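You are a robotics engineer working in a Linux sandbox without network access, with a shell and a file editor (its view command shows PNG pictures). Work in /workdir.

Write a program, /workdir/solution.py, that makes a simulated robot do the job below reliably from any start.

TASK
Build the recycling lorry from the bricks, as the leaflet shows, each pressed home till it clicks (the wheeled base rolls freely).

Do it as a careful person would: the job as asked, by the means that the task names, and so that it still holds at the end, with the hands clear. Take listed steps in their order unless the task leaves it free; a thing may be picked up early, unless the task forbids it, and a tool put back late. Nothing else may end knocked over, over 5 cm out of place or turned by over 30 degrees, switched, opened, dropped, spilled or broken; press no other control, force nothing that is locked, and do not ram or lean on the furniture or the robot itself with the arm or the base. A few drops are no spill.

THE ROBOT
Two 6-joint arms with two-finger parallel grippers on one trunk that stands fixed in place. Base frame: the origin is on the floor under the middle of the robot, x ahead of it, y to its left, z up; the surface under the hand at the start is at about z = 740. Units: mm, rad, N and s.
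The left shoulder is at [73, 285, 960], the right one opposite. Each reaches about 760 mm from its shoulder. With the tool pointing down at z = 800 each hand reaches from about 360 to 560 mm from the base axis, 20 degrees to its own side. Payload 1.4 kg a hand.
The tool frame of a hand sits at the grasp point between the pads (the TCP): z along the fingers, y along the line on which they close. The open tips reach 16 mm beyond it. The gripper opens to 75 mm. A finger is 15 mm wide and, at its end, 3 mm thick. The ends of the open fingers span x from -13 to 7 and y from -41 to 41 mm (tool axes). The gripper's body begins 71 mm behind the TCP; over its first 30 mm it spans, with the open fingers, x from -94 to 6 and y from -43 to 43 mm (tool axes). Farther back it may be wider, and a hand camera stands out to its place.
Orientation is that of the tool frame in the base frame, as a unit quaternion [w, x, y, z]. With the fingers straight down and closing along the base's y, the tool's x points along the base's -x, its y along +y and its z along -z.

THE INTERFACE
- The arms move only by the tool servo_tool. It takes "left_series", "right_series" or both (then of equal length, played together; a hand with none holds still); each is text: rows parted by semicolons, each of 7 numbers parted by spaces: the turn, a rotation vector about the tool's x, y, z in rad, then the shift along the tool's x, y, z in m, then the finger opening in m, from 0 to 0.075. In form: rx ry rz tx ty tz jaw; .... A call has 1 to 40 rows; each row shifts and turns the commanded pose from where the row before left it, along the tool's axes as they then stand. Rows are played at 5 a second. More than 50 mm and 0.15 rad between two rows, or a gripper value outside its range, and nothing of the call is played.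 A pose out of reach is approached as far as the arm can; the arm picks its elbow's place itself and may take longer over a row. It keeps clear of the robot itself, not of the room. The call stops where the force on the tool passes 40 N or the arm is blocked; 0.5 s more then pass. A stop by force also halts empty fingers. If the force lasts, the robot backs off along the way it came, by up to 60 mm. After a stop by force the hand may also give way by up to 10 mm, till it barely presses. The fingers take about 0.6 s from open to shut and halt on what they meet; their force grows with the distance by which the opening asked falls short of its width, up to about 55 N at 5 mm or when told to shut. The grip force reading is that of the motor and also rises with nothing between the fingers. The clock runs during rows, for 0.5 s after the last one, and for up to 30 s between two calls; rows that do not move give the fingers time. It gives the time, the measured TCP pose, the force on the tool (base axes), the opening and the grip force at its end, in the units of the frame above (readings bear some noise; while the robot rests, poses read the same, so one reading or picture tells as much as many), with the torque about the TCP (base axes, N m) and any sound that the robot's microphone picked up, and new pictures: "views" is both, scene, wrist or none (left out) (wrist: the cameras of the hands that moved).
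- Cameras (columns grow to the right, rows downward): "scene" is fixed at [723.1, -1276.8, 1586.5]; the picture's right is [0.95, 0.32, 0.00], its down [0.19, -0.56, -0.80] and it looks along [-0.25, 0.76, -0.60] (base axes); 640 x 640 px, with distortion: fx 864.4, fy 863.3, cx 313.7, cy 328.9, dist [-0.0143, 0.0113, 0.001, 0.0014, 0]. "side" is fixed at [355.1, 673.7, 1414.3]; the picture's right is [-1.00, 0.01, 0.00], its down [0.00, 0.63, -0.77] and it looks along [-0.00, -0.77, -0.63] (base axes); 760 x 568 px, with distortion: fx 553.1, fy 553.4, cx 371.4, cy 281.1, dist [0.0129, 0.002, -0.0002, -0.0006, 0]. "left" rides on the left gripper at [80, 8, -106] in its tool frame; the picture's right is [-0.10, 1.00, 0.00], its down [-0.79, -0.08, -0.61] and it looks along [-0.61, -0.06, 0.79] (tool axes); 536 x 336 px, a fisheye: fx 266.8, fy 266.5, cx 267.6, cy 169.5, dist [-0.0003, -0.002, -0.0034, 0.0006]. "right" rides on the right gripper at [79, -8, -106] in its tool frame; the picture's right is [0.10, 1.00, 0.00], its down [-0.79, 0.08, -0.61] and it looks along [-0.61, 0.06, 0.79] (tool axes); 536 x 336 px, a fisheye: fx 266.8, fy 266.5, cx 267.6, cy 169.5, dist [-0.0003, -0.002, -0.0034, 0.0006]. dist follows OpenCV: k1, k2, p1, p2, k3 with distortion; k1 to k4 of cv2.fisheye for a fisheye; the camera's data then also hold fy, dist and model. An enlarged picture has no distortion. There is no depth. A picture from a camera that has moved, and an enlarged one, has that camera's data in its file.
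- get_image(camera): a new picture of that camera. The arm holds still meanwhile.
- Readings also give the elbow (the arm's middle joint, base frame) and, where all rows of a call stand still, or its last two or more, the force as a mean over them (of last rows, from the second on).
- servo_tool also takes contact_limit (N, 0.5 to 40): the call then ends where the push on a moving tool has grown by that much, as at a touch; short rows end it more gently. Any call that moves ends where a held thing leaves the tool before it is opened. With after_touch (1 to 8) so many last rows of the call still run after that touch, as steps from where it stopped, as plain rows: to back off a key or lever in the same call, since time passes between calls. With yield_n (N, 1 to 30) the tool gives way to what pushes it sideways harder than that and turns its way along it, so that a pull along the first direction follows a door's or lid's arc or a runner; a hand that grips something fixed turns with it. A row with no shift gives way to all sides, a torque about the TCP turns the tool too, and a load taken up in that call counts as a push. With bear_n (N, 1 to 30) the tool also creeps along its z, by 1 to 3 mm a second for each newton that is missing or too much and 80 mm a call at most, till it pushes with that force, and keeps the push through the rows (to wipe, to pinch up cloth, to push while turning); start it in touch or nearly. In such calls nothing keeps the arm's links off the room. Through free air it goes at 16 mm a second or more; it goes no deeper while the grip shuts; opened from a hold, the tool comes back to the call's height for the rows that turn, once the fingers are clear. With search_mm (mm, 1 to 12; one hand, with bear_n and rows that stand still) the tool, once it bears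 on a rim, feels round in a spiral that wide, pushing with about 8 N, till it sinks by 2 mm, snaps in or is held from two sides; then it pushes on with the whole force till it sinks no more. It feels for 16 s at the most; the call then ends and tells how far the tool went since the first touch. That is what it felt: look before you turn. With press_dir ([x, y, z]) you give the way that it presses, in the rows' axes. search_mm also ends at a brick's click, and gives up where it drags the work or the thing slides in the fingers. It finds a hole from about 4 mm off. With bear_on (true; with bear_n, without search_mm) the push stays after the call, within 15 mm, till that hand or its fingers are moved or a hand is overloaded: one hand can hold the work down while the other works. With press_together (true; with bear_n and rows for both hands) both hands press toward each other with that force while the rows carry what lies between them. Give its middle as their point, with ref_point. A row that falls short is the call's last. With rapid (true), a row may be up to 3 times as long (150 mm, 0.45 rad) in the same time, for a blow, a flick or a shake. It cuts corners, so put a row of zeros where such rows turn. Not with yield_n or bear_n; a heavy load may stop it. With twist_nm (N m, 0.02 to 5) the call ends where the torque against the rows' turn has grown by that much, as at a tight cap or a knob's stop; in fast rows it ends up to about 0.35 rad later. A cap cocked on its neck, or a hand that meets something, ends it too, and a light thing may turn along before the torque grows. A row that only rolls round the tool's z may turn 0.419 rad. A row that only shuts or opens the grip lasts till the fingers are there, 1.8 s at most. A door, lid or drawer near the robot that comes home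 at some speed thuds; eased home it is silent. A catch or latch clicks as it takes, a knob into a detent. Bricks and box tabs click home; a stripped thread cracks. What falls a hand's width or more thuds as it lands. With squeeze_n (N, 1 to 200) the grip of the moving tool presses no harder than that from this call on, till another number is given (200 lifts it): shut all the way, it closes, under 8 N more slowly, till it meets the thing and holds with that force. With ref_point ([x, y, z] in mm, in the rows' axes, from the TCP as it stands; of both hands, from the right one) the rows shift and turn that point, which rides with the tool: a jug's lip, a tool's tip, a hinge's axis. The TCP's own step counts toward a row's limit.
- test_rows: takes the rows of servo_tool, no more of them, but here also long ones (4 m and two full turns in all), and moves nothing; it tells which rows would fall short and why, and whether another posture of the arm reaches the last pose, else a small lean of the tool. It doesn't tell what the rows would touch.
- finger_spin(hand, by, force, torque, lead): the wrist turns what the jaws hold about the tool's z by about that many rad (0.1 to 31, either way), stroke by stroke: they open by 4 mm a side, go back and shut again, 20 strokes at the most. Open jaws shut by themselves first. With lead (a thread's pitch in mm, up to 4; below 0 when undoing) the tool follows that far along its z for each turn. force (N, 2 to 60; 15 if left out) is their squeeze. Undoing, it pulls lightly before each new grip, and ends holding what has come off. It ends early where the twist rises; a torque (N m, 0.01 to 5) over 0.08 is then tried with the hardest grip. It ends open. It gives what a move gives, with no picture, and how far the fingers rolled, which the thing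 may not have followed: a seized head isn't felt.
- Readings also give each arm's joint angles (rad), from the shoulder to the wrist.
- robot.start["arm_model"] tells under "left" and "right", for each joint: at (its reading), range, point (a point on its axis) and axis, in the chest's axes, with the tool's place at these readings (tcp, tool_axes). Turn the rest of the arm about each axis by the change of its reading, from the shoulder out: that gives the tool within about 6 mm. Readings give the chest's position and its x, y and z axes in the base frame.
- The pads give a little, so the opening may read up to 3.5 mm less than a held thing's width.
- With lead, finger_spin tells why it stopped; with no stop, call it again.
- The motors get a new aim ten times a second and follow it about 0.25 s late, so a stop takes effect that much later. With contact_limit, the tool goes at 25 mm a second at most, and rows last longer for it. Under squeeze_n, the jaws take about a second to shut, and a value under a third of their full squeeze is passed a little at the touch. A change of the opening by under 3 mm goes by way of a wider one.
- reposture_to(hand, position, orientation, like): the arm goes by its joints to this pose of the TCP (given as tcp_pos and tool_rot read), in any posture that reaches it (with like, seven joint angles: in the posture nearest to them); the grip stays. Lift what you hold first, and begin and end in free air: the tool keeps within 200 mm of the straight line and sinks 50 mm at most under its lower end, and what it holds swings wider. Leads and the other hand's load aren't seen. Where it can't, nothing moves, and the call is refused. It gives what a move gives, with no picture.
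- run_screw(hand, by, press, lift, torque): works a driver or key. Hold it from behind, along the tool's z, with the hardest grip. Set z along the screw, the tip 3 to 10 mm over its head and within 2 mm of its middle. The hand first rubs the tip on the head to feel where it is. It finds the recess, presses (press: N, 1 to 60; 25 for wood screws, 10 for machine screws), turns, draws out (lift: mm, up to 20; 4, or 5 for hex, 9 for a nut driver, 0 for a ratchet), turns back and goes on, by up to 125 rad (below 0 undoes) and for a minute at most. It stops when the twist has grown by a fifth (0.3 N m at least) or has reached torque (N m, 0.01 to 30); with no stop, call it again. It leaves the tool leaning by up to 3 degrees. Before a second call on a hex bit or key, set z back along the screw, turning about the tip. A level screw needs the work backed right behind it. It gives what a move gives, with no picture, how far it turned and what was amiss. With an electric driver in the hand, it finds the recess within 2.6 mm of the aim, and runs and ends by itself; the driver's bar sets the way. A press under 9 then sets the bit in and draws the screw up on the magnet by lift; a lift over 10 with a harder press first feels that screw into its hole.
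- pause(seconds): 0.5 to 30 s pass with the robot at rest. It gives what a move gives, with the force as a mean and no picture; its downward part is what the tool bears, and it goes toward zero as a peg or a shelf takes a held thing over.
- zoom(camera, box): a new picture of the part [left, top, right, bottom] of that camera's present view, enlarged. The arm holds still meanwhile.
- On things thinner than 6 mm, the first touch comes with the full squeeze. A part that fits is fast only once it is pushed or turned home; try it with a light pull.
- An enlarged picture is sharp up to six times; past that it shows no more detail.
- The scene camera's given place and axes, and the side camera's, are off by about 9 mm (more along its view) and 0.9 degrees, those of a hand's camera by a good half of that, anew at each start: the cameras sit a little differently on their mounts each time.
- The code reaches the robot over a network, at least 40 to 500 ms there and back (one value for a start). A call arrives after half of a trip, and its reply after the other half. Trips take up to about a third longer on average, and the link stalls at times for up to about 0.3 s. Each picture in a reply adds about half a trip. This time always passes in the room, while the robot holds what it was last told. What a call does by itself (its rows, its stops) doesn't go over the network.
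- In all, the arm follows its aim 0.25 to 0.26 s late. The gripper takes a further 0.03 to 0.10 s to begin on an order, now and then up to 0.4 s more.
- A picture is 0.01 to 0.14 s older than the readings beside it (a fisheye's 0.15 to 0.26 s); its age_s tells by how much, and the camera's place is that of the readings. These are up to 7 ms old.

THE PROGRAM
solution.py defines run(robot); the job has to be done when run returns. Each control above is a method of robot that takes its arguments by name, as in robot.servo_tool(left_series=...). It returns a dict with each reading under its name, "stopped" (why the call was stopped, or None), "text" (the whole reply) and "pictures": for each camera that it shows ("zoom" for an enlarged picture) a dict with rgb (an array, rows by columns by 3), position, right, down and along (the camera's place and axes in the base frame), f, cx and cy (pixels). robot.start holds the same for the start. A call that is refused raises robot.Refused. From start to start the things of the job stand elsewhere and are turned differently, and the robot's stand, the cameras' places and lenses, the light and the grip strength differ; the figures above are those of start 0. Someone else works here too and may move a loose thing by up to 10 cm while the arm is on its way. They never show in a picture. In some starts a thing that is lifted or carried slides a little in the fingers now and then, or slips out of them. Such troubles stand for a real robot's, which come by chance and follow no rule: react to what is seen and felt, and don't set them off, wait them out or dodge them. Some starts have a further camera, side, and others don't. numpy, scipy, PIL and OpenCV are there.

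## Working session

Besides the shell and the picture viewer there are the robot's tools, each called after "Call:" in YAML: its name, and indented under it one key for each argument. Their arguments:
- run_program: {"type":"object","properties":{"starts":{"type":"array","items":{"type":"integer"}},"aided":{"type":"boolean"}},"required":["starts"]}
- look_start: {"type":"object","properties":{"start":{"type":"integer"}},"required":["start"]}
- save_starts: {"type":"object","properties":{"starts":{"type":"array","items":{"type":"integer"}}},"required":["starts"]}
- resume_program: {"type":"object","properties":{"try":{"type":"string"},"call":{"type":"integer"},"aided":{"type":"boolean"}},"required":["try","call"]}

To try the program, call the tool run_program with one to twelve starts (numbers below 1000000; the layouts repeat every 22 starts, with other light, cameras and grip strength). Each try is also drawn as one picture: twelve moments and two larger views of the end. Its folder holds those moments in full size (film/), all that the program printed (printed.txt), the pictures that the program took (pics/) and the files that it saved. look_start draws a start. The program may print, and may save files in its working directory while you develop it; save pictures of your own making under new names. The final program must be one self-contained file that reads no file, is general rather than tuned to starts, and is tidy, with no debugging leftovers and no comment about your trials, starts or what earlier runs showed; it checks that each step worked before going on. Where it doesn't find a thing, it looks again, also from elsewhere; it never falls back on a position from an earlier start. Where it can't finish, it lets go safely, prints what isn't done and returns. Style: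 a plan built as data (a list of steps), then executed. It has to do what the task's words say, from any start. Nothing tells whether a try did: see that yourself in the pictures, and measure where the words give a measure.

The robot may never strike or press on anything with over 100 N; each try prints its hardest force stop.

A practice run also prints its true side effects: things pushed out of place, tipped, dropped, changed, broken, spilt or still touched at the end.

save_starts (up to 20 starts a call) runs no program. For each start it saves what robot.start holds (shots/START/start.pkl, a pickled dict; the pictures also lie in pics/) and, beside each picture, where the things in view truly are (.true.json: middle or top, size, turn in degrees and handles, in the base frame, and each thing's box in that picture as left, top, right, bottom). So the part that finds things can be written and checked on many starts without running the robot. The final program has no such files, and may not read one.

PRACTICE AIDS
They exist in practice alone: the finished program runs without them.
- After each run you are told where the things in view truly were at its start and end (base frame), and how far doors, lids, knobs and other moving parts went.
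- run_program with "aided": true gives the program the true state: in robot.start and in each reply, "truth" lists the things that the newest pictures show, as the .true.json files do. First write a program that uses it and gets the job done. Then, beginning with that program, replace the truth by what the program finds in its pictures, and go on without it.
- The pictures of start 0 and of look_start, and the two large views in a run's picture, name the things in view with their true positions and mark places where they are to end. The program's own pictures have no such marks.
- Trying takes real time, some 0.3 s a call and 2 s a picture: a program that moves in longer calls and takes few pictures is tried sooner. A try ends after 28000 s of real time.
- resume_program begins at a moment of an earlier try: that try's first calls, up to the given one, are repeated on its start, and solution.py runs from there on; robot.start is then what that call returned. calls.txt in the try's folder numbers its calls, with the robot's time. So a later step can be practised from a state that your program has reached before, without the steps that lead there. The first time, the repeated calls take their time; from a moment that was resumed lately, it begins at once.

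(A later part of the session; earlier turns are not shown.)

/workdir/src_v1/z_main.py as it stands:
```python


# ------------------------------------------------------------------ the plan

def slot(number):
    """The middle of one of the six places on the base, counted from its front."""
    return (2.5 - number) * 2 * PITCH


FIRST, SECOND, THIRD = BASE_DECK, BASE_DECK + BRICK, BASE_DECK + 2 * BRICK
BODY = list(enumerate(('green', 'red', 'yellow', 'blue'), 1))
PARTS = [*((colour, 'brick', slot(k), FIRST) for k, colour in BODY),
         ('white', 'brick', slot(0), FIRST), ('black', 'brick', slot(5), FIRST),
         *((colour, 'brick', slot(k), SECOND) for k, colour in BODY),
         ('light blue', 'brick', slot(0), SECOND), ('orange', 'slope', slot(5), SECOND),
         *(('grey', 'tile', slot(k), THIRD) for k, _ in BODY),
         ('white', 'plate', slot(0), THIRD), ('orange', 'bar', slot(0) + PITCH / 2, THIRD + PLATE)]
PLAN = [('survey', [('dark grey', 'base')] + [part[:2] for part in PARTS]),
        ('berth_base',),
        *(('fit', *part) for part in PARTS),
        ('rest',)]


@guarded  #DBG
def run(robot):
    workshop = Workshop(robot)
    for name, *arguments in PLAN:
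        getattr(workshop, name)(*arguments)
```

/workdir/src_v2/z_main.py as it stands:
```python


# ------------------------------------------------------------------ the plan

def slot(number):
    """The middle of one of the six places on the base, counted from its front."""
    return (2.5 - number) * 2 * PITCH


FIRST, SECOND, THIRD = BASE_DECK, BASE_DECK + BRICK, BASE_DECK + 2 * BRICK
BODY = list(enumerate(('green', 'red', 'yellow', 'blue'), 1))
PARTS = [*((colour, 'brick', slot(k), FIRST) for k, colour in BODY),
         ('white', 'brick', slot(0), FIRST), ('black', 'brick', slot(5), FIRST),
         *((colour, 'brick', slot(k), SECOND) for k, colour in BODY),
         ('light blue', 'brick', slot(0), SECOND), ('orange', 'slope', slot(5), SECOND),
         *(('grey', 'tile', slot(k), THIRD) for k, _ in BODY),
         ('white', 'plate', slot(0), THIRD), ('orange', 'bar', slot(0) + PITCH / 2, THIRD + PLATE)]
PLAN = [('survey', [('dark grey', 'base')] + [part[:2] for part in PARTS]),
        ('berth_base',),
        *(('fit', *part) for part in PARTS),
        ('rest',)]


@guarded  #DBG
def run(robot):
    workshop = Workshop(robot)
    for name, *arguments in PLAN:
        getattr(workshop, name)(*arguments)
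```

```bash
cd /workdir; wc src/*; cat build.sh
```

```text
    76    206   1683 src/a_geom.py
   118    778   5566 src/b_shapes.py
   194   1320  10750 src/c_view.py
    59    410   3323 src/d_chain.py
   268   1529  13234 src/e_arm.py
    90    636   4997 src/f_spot.py
    93    664   4869 src/g_identify.py
   234   1502  11519 src/h_world.py
   171   1351   9502 src/i_plan.py
   178   1164   9447 src/j_survey.py
   170   1091   9096 src/k_handle.py
   160   1053   8366 src/l_seat.py
   172    931   8529 src/m_build.py
    41    245   2033 src/z_main.py
  2024  12880 102914 total
#!/bin/bash
# build.sh : debug build ; build.sh final : tidy build ; build.sh FILE : debug build with FILE in place of z_main
cd /workdir
if [ "$1" = final ]; then cat src/*.py | grep -v '#DBG' > solution.py
else cat src/a_*.py exp/dbg.py src/[b-y]_*.py ${1:-src/z_main.py} > solution.py; fi
python3 -m py_compile solution.py && wc -l solution.py
```

```bash
cd /workdir; cat src/a_geom.py src/b_shapes.py src/c_view.py
```

```text
"""Builds the recycling lorry of the leaflet from loose bricks."""
import itertools
import re

import cv2
import numpy as np
from scipy.spatial.transform import Rotation


# ------------------------------------------------------------------ geometry (mm, rad)

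X, Y, Z = np.eye(3)
DEG = np.pi / 180


def turn(vector):
    return cv2.Rodrigues(np.asarray(vector, float))[0]


def turn_of(matrix):
    return Rotation.from_matrix(matrix).as_rotvec()


def pose(place=(0, 0, 0), axes=None):
    frame = np.eye(4)
    frame[:3, 3] = place
    if axes is not None:
        frame[:3, :3] = axes
    return frame


def flat(x, y, z, yaw=0.0):
    return pose((x, y, z), turn(Z * yaw))


def inverse(frame):
    return pose(-frame[:3, :3].T @ frame[:3, 3], frame[:3, :3].T)


def apply(frame, points):
    return np.asarray(points, float) @ frame[:3, :3].T + frame[:3, 3]


def shifted(frame, offset):
    return pose(frame[:3, 3] + offset, frame[:3, :3])


def nudged(frame, step):
    """The frame after a shift (step[:3]) and a turn (step[3:]) along its own axes."""
    return frame @ pose(step[:3], turn(step[3:]))


def difference(start, end):
    """The step for nudged() that leads from one frame to another."""
    relative = inverse(start) @ end
    return np.r_[relative[:3, 3], turn_of(relative[:3, :3])]


def yaw_of(frame):
    return np.arctan2(frame[1, 0], frame[0, 0])


def tilt_of(frame):
    return np.arccos(np.clip(frame[2, 2], -1, 1))


def wrap(angle, period=2 * np.pi):
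    return (angle + period / 2) % period - period / 2


def length(vector):
    return np.linalg.norm(vector, axis=-1)


def unit(vector):
    return vector / (length(vector)[..., None] + 1e-12)


# ------------------------------------------------------------------ shapes of the parts

PITCH, PLAY, BEVEL = 16.0, 0.25, 0.15
BRICK, PLATE = 19.2, 6.4
STUD_HEIGHT, STUD_OUTER, STUD_INNER = 4.15, 4.6, 2.92
BASE_DECK, BASE_BELLY = 32.0, 21.7


class Body:
    """Convex solids and hollow studs, with points along their edges."""

    def __init__(self, edges, solids, studs):
        self.edges = edges  # a row holds a point, its tangent and the normals of two faces
        self.solids = solids  # each an array of planes: n . x + d <= 0 inside
        self.studs = studs  # the middle of each stud's foot

    def moved(self, frame):
        axes, place = frame[:3, :3], frame[:3, 3]
        edges = self.edges @ axes.T
        edges[:, 0] += place
        solids = [np.c_[s[:, :3] @ axes.T, s[:, 3] - s[:, :3] @ axes.T @ place]
                  for s in self.solids]
        return Body(edges, solids, apply(frame, self.studs))

    def topped(self, other):
        """This body with another set on top of it, less the studs which that covers."""
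        def free(points):
            planes = other.solids[0]
            return (points @ planes[:, :3].T + planes[:, 3]).max(axis=1) > -0.5

        return Body(np.r_[self.edges[free(self.edges[:, 0])], other.edges], self.solids + other.solids,
                    np.r_[self.studs[free(self.studs + 2 * Z)], other.studs])

    def hides(self, points, eye, margin=-0.25):
        """Which points the solids, grown by the margin, hide from the eye."""
        hidden = np.zeros(len(points), bool)
        for planes in self.solids:
            here = points @ planes[:, :3].T + planes[:, 3] - margin
            rise = (eye - points) @ planes[:, :3].T
            cut = -here / np.where(np.abs(rise) < 1e-9, 1e-9, rise)
            enter = np.where(rise <= -1e-9, cut, 0).max(axis=1)
            leave = np.where(rise > -1e-9, cut, 1).min(axis=1)
            hidden |= enter < leave
        return hidden

    def visible(self, edges, eye):
        """Those of its edge points that an eye at this place sees."""
        sight = eye - edges[:, 0]
        facing = np.einsum('nij,nj->ni', edges[:, 2:], unit(sight)).max(axis=1) > 0.05
        edges, sight = edges[facing], sight[facing]
        points = edges[:, 0]
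        hidden = self.hides(points, eye)
        if len(self.studs):
            climb = self.studs[:, 2] + STUD_HEIGHT - points[:, 2:]
            near = (climb > 0.5) & (climb < 30)
            for drop in (0.0, STUD_HEIGHT / 2):
                share = np.maximum(climb - drop, 0) / np.maximum(sight[:, 2:], 1e-3)
                dx = points[:, :1] + share * sight[:, :1] - self.studs[:, 0]
                dy = points[:, 1:2] + share * sight[:, 1:2] - self.studs[:, 1]
                hidden |= (near & (dx * dx + dy * dy < (STUD_OUTER + 0.3) ** 2)).any(axis=1)
        return edges[~hidden]


def prism(profile, width, studs=(), spacing=1.6):
    """A profile in x and z (anticlockwise), drawn out along y, with studs on top."""
    corners = np.array([(x, 0, z) for x, z in profile], float)
    sides = np.roll(corners, -1, axis=0) - corners
    normals = np.cross(Y, unit(sides))
    edges = []

    def line(start, end, first, second):
        count = max(2, int(length(end - start) / spacing))
        for share in (np.arange(count) + 0.5) / count:
            edges.append([start + share * (end - start), unit(end - start), first, second])

    half = Y * width / 2
    for k, corner in enumerate(corners):
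        line(corner - half, corner + half, normals[k - 1], normals[k])
        for sign in (-1, 1):
            line(corner + sign * half, corner + sides[k] + sign * half, normals[k], sign * Y)
    studs = np.array([(x, y, corners[:, 2].max()) for x, y in studs]).reshape(-1, 3)
    for stud, angle in itertools.product(studs, np.arange(12) * np.pi / 6):
        for radius, phase in ((STUD_OUTER, 0), (STUD_INNER, np.pi / 12)):
            out = np.array([np.cos(angle + phase), np.sin(angle + phase), 0])
            edges.append([stud + radius * out + Z * STUD_HEIGHT, np.cross(Z, out), Z, Z])
    planes = np.c_[normals, -(normals * corners).sum(axis=1)]
    planes = np.r_[planes, [[0, 1, 0, -width / 2], [0, -1, 0, -width / 2]]]
    return Body(np.array(edges), [planes], studs)


def block(rows, height, bottom=0.0, studded=True):
    """A part three studs wide; its origin is under its middle, its y runs across the lorry."""
    half = rows * PITCH / 2 - PLAY
    studs = [((r - (rows - 1) / 2) * PITCH, c * PITCH) for r in range(rows) for c in (-1, 0, 1)]
    low, high = bottom + BEVEL, height - BEVEL
    return prism([(-half, low), (half, low), (half, high), (-half, high)],
                 3 * PITCH - 2 * PLAY, studs if studded else ())


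def slope():
    half, high = PITCH - PLAY, BRICK - BEVEL
    return prism([(-half, BEVEL), (half, BEVEL), (half, high), (0.6, high), (-half, 6.6)],
                 3 * PITCH - 2 * PLAY, [(PITCH / 2, c * PITCH) for c in (-1, 0, 1)])


SHAPES = {'brick': block(2, BRICK), 'plate': block(2, PLATE), 'bar': block(1, BRICK),
          'tile': block(2, PLATE, studded=False), 'slope': slope(),
          'base': block(12, BASE_DECK, BASE_BELLY)}
SIZES = {'brick': (32, 48, BRICK), 'plate': (32, 48, PLATE), 'tile': (32, 48, PLATE),
         'slope': (32, 48, BRICK), 'bar': (16, 48, BRICK), 'base': (192, 48, BASE_DECK)}
TRACK = 76.0  # the base's width over its wheels
CORNERS = np.array(list(itertools.product((-0.5, 0.5), (-0.5, 0.5), (0, 1))))


def middle_of(shape, frame):
    return apply(frame, Z * SIZES[shape][2] / 2)


# ------------------------------------------------------------------ fitting a shape to a picture

def edge_field(rgb, blur, valid=None):
    """Per pixel: the edge's direction as a doubled angle, and its strength over the grain."""
    smooth = cv2.GaussianBlur(np.sqrt(rgb.astype(np.float32) + 16) * 20, (0, 0), blur)
    gx, gy = (cv2.Scharr(smooth, cv2.CV_32F, k, 1 - k) for k in (1, 0))
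    xx, yy, xy = ((a * b) @ np.ones(3, np.float32) for a, b in ((gx, gx), (gy, gy), (gx, gy)))
    sample = (xx + yy)[::4, ::4]
    if valid is not None and valid[::4, ::4].any():
        sample = sample[valid[::4, ::4]]
    grain = np.percentile(sample, 35) + 300 / blur ** 2
    return np.dstack([xx - yy, 2 * xy, xx + yy]) / np.float32(grain)


class View:
    """An enlarged picture of a hand camera. All poses here are in the camera's frame."""

    def __init__(self, picture):
        self.rgb = np.ascontiguousarray(picture['rgb'])
        self.focal = float(picture['f'])
        self.centre = np.array([picture['cx'], picture['cy']], float) - 0.5
        self.size = np.array(self.rgb.shape[1::-1])
        self.screens = []  # bodies that may stand before what is looked at
        self._fields = {}

    def project(self, points):
        return self.centre + self.focal * points[..., :2] / np.maximum(points[..., 2:], 1.0)

    def rays(self, pixels):
        pixels = np.asarray(pixels, float)
        return np.concatenate([(pixels - self.centre) / self.focal,
                               np.ones(pixels.shape[:-1] + (1,))], axis=-1)

    def field(self, blur):
        if blur not in self._fields:
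            self._fields[blur] = edge_field(self.rgb, blur)
        return self._fields[blur]

    def coarse(self, shrink):
        """The directions of the edges in a picture that is so many times smaller."""
        if ('coarse', shrink) not in self._fields:
            field = self.field(1.0 if shrink < 3 else 2.0)
            field = cv2.GaussianBlur(field[..., :2] / (field[..., 2:] + 25), (0, 0), 0.6 * shrink)
            self._fields['coarse', shrink] = np.ascontiguousarray(field[::shrink, ::shrink])
        return self._fields['coarse', shrink]

    def outline(self, body, frame):
        """The body's visible edge points, their pixels and the edges' normals in the picture."""
        points = apply(frame, body.edges[:, 0])
        pixels = self.project(points)
        inside = ((pixels > 4) & (pixels < self.size - 5)).all(axis=1) & (points[:, 2] > 20)
        edges = body.visible(body.edges[inside], inverse(frame)[:3, 3])
        for screen, margin in self.screens:
            edges = edges[~screen.hides(apply(frame, edges[:, 0]), np.zeros(3), margin)]
        return (edges, *self.trace(edges, frame))

    def trace(self, edges, frame):
        pixels = self.project(apply(frame, edges[:, 0]))
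        along = unit(self.project(apply(frame, edges[:, 0] + 0.1 * edges[:, 1])) - pixels)
        return pixels, along[:, ::-1] * [1, -1]

    def across(self, pixels, normals, offsets, blur):
        """Edge strength along each normal, counting only edges that run the model's way."""
        spots = (pixels[:, None] + offsets[:, None] * normals[:, None]).astype(np.float32)
        found = cv2.remap(self.field(blur), spots, None, cv2.INTER_LINEAR)
        doubled = np.c_[normals[:, 0] ** 2 - normals[:, 1] ** 2, 2 * normals.prod(axis=1)]
        agreement = (found[..., :2] * doubled[:, None]).sum(axis=2) / (found[..., 2] + 1e-6)
        return np.sqrt(found[..., 2]) * np.clip(agreement, 0, 1) ** 2

    def matches(self, pixels, normals, reach, blur):
        """For each point the offset to the best edge near it, and how clear that edge is."""
        step = max(0.7, blur * 0.7)
        offsets = np.arange(-np.ceil(2 * reach / step) - 1, np.ceil(2 * reach / step) + 2) * step
        strength = self.across(pixels, normals, offsets, blur)
        left, middle, right = strength[:, :-2], strength[:, 1:-1], strength[:, 2:]
        clear = np.where((middle > left) & (middle >= right), middle ** 2 / (middle ** 2 + 16), 0)
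        best = (clear * np.sqrt(middle) * np.exp(-0.5 * (offsets[1:-1] / reach) ** 2)).argmax(axis=1)
        rows = np.arange(len(best))
        left, middle, right = left[rows, best], middle[rows, best], right[rows, best]
        fine = np.clip((right - left) / (2 * (2 * middle - left - right) + 1e-6), -0.5, 0.5)
        return offsets[best + 1] + fine * step, clear[rows, best]

    def fit(self, body, frame, reach=2.0, prior=None):
        """Moves the body till its edges lie on the picture's; reach is the first error in mm.

        A prior is a pose with the spread of its six steps. Returns the pose and its score."""
        scale = self.focal / frame[2, 3]
        finest = max(1.2, 0.22 * scale)
        reach = max(reach * scale, finest)
        stages = np.geomspace(reach, finest, 2 + int(2.2 * np.log(reach / finest)))
        for reach in (*stages, finest):
            edges, pixels, normals = self.outline(body, frame)
            if len(edges) < 20:
                return frame, 0.0
            offsets, clear = self.matches(pixels, normals, reach, 1.0 if reach < 6 else 2.0)
            targets = pixels + offsets[:, None] * normals
            for _ in range(3):
                points = apply(frame, edges[:, 0])
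                misses = ((targets - self.project(points)) * normals).sum(axis=1)
                pull = np.c_[normals, -(normals * points[:, :2]).sum(axis=1) / points[:, 2]]
                pull = (pull * self.focal / points[:, 2:]) @ frame[:3, :3]
                slopes = np.c_[pull, np.cross(edges[:, 0], pull)]
                weights = clear / (1 + (2 * misses / reach) ** 2) ** 2 / reach ** 2
                normal = (slopes.T * weights) @ slopes + np.diag([0.05] * 3 + [30.0] * 3)
                push = (slopes.T * weights) @ misses
                if prior is not None:
                    stiffness = 1 / np.square(prior[1])
                    normal += np.diag(stiffness)
                    push += stiffness * difference(frame, prior[0])
                frame = nudged(frame, np.linalg.solve(normal, push))
        return frame, self.score(body, frame)

    def support(self, body, frame):
        """The visible edge points, and for each how well the picture bears it out (0 to 1)."""
        edges, pixels, normals = self.outline(body, frame)
        if len(edges) < 20:
            return edges, np.zeros(len(edges))
        reach = max(1.2, 0.22 * self.focal / frame[2, 3])
        offsets, clear = self.matches(pixels, normals, reach, 1.0)
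        return edges, clear * np.exp(-0.5 * (offsets / reach) ** 2)

    def score(self, body, frame):
        borne = self.support(body, frame)[1]
        return float(borne.sum() / max(len(borne), 40))

    def slide(self, body, frame, radius, keep=3):
        """The best places for the body within a radius (mm), shifted square to the line of sight."""
        scale = self.focal / frame[2, 3]
        _, pixels, normals = self.outline(body, frame)
        if len(pixels) < 20:
            return []
        shrink = int(np.clip(round(scale * 0.7), 1, 6))
        span = int(radius * scale / shrink) + 1
        cells = np.round(pixels / shrink).astype(int)
        low = cells.min(axis=0)
        pattern = np.zeros((*(cells.max(axis=0) - low + 1)[::-1], 2), np.float32)
        doubled = np.c_[normals[:, 0] ** 2 - normals[:, 1] ** 2, 2 * normals.prod(axis=1)]
        np.add.at(pattern, tuple((cells - low).T[::-1]), doubled / len(cells))
        padded = cv2.copyMakeBorder(self.coarse(shrink), span, span + 1, span, span + 1, 0)
        window = padded[low[1]:low[1] + pattern.shape[0] + 2 * span,
                        low[0]:low[0] + pattern.shape[1] + 2 * span]
        scores = cv2.matchTemplate(window, pattern, cv2.TM_CCORR)
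        rows, columns = np.nonzero(scores == cv2.dilate(scores, np.ones((5, 5))))
        places = []
        for k in np.argsort(-scores[rows, columns])[:keep]:
            offset = (np.array([columns[k], rows[k], span]) - span) * shrink / scale
            places.append((scores[rows[k], columns[k]], shifted(frame, offset)))
        return places

    def find(self, body, guesses, radius, reach=2.0, spread=None, tries=4):
        """The best fit of the body near any of the guessed poses, and its score."""
        places = [place for guess in guesses for place in self.slide(body, guess, radius)]
        places.sort(key=lambda place: -place[0])
        fits = [self.fit(body, frame, reach, None if spread is None else (frame, spread))
                for _, frame in places[:tries]]
        return max(fits, key=lambda fit: fit[1], default=(guesses[0], 0.0))

    def scan(self, body, frame, spans):
        """Tries a long body at shifts along its own axes and turns about its z, up to the spans.

        Gives the merit and the pose of each of the best few."""
        edges, pixels, normals = self.outline(body, frame)
        if len(edges) < 20:
            return []
        depths = apply(frame, edges[:, 0])[:, 2]
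        chosen = np.searchsorted(np.cumsum(depths ** -2), np.linspace(0, (depths ** -2).sum(), 352)[1:-1])
        points, normals = edges[chosen, 0], normals[chosen]
        doubled = np.c_[normals[:, 0] ** 2 - normals[:, 1] ** 2, 2 * normals.prod(axis=1)]
        counts = np.ceil(np.divide(spans, (1.0, 1.2, 1.6, 1.6 * DEG))).astype(int)
        ranges = [np.linspace(-span, span, 2 * count + 1) for span, count in zip(spans, counts)]
        shifts = np.array(list(itertools.product(*ranges[:3]))) @ frame[:3, :3].T
        shrink = int(np.clip(round(0.7 * self.focal / depths[chosen].mean()), 1, 6))
        pivot, found = pose(points.mean(axis=0)), []
        for yaw in ranges[3]:
            turned = frame @ pivot @ flat(0, 0, 0, yaw) @ inverse(pivot)
            spots = self.project(np.float32(apply(turned, points)) + np.float32(shifts)[:, None]) / shrink
            merits = cv2.remap(self.coarse(shrink), np.float32(spots), None, cv2.INTER_LINEAR)
            merits = merits.reshape(len(shifts), -1) @ np.float32(doubled).ravel() / len(points)
            for _ in range(2):
                best = merits.argmax()
                found.append((merits[best], shifted(turned, shifts[best])))
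                merits[abs((shifts - shifts[best]) @ frame[:3, 0]) < 1.9] = -1
        return sorted(found, key=lambda place: -place[0])

    def track(self, body, frame, spans):
        """The best fit of a long body within the spans of a guess, and its score."""
        best = (frame, 0.0)
        for _, start in self.scan(body, frame, spans)[:4]:
            best = max(best, self.fit(body, start, 1.2), key=lambda fit: fit[1])
            if best[1] > 0.76:
                break
        return best
```

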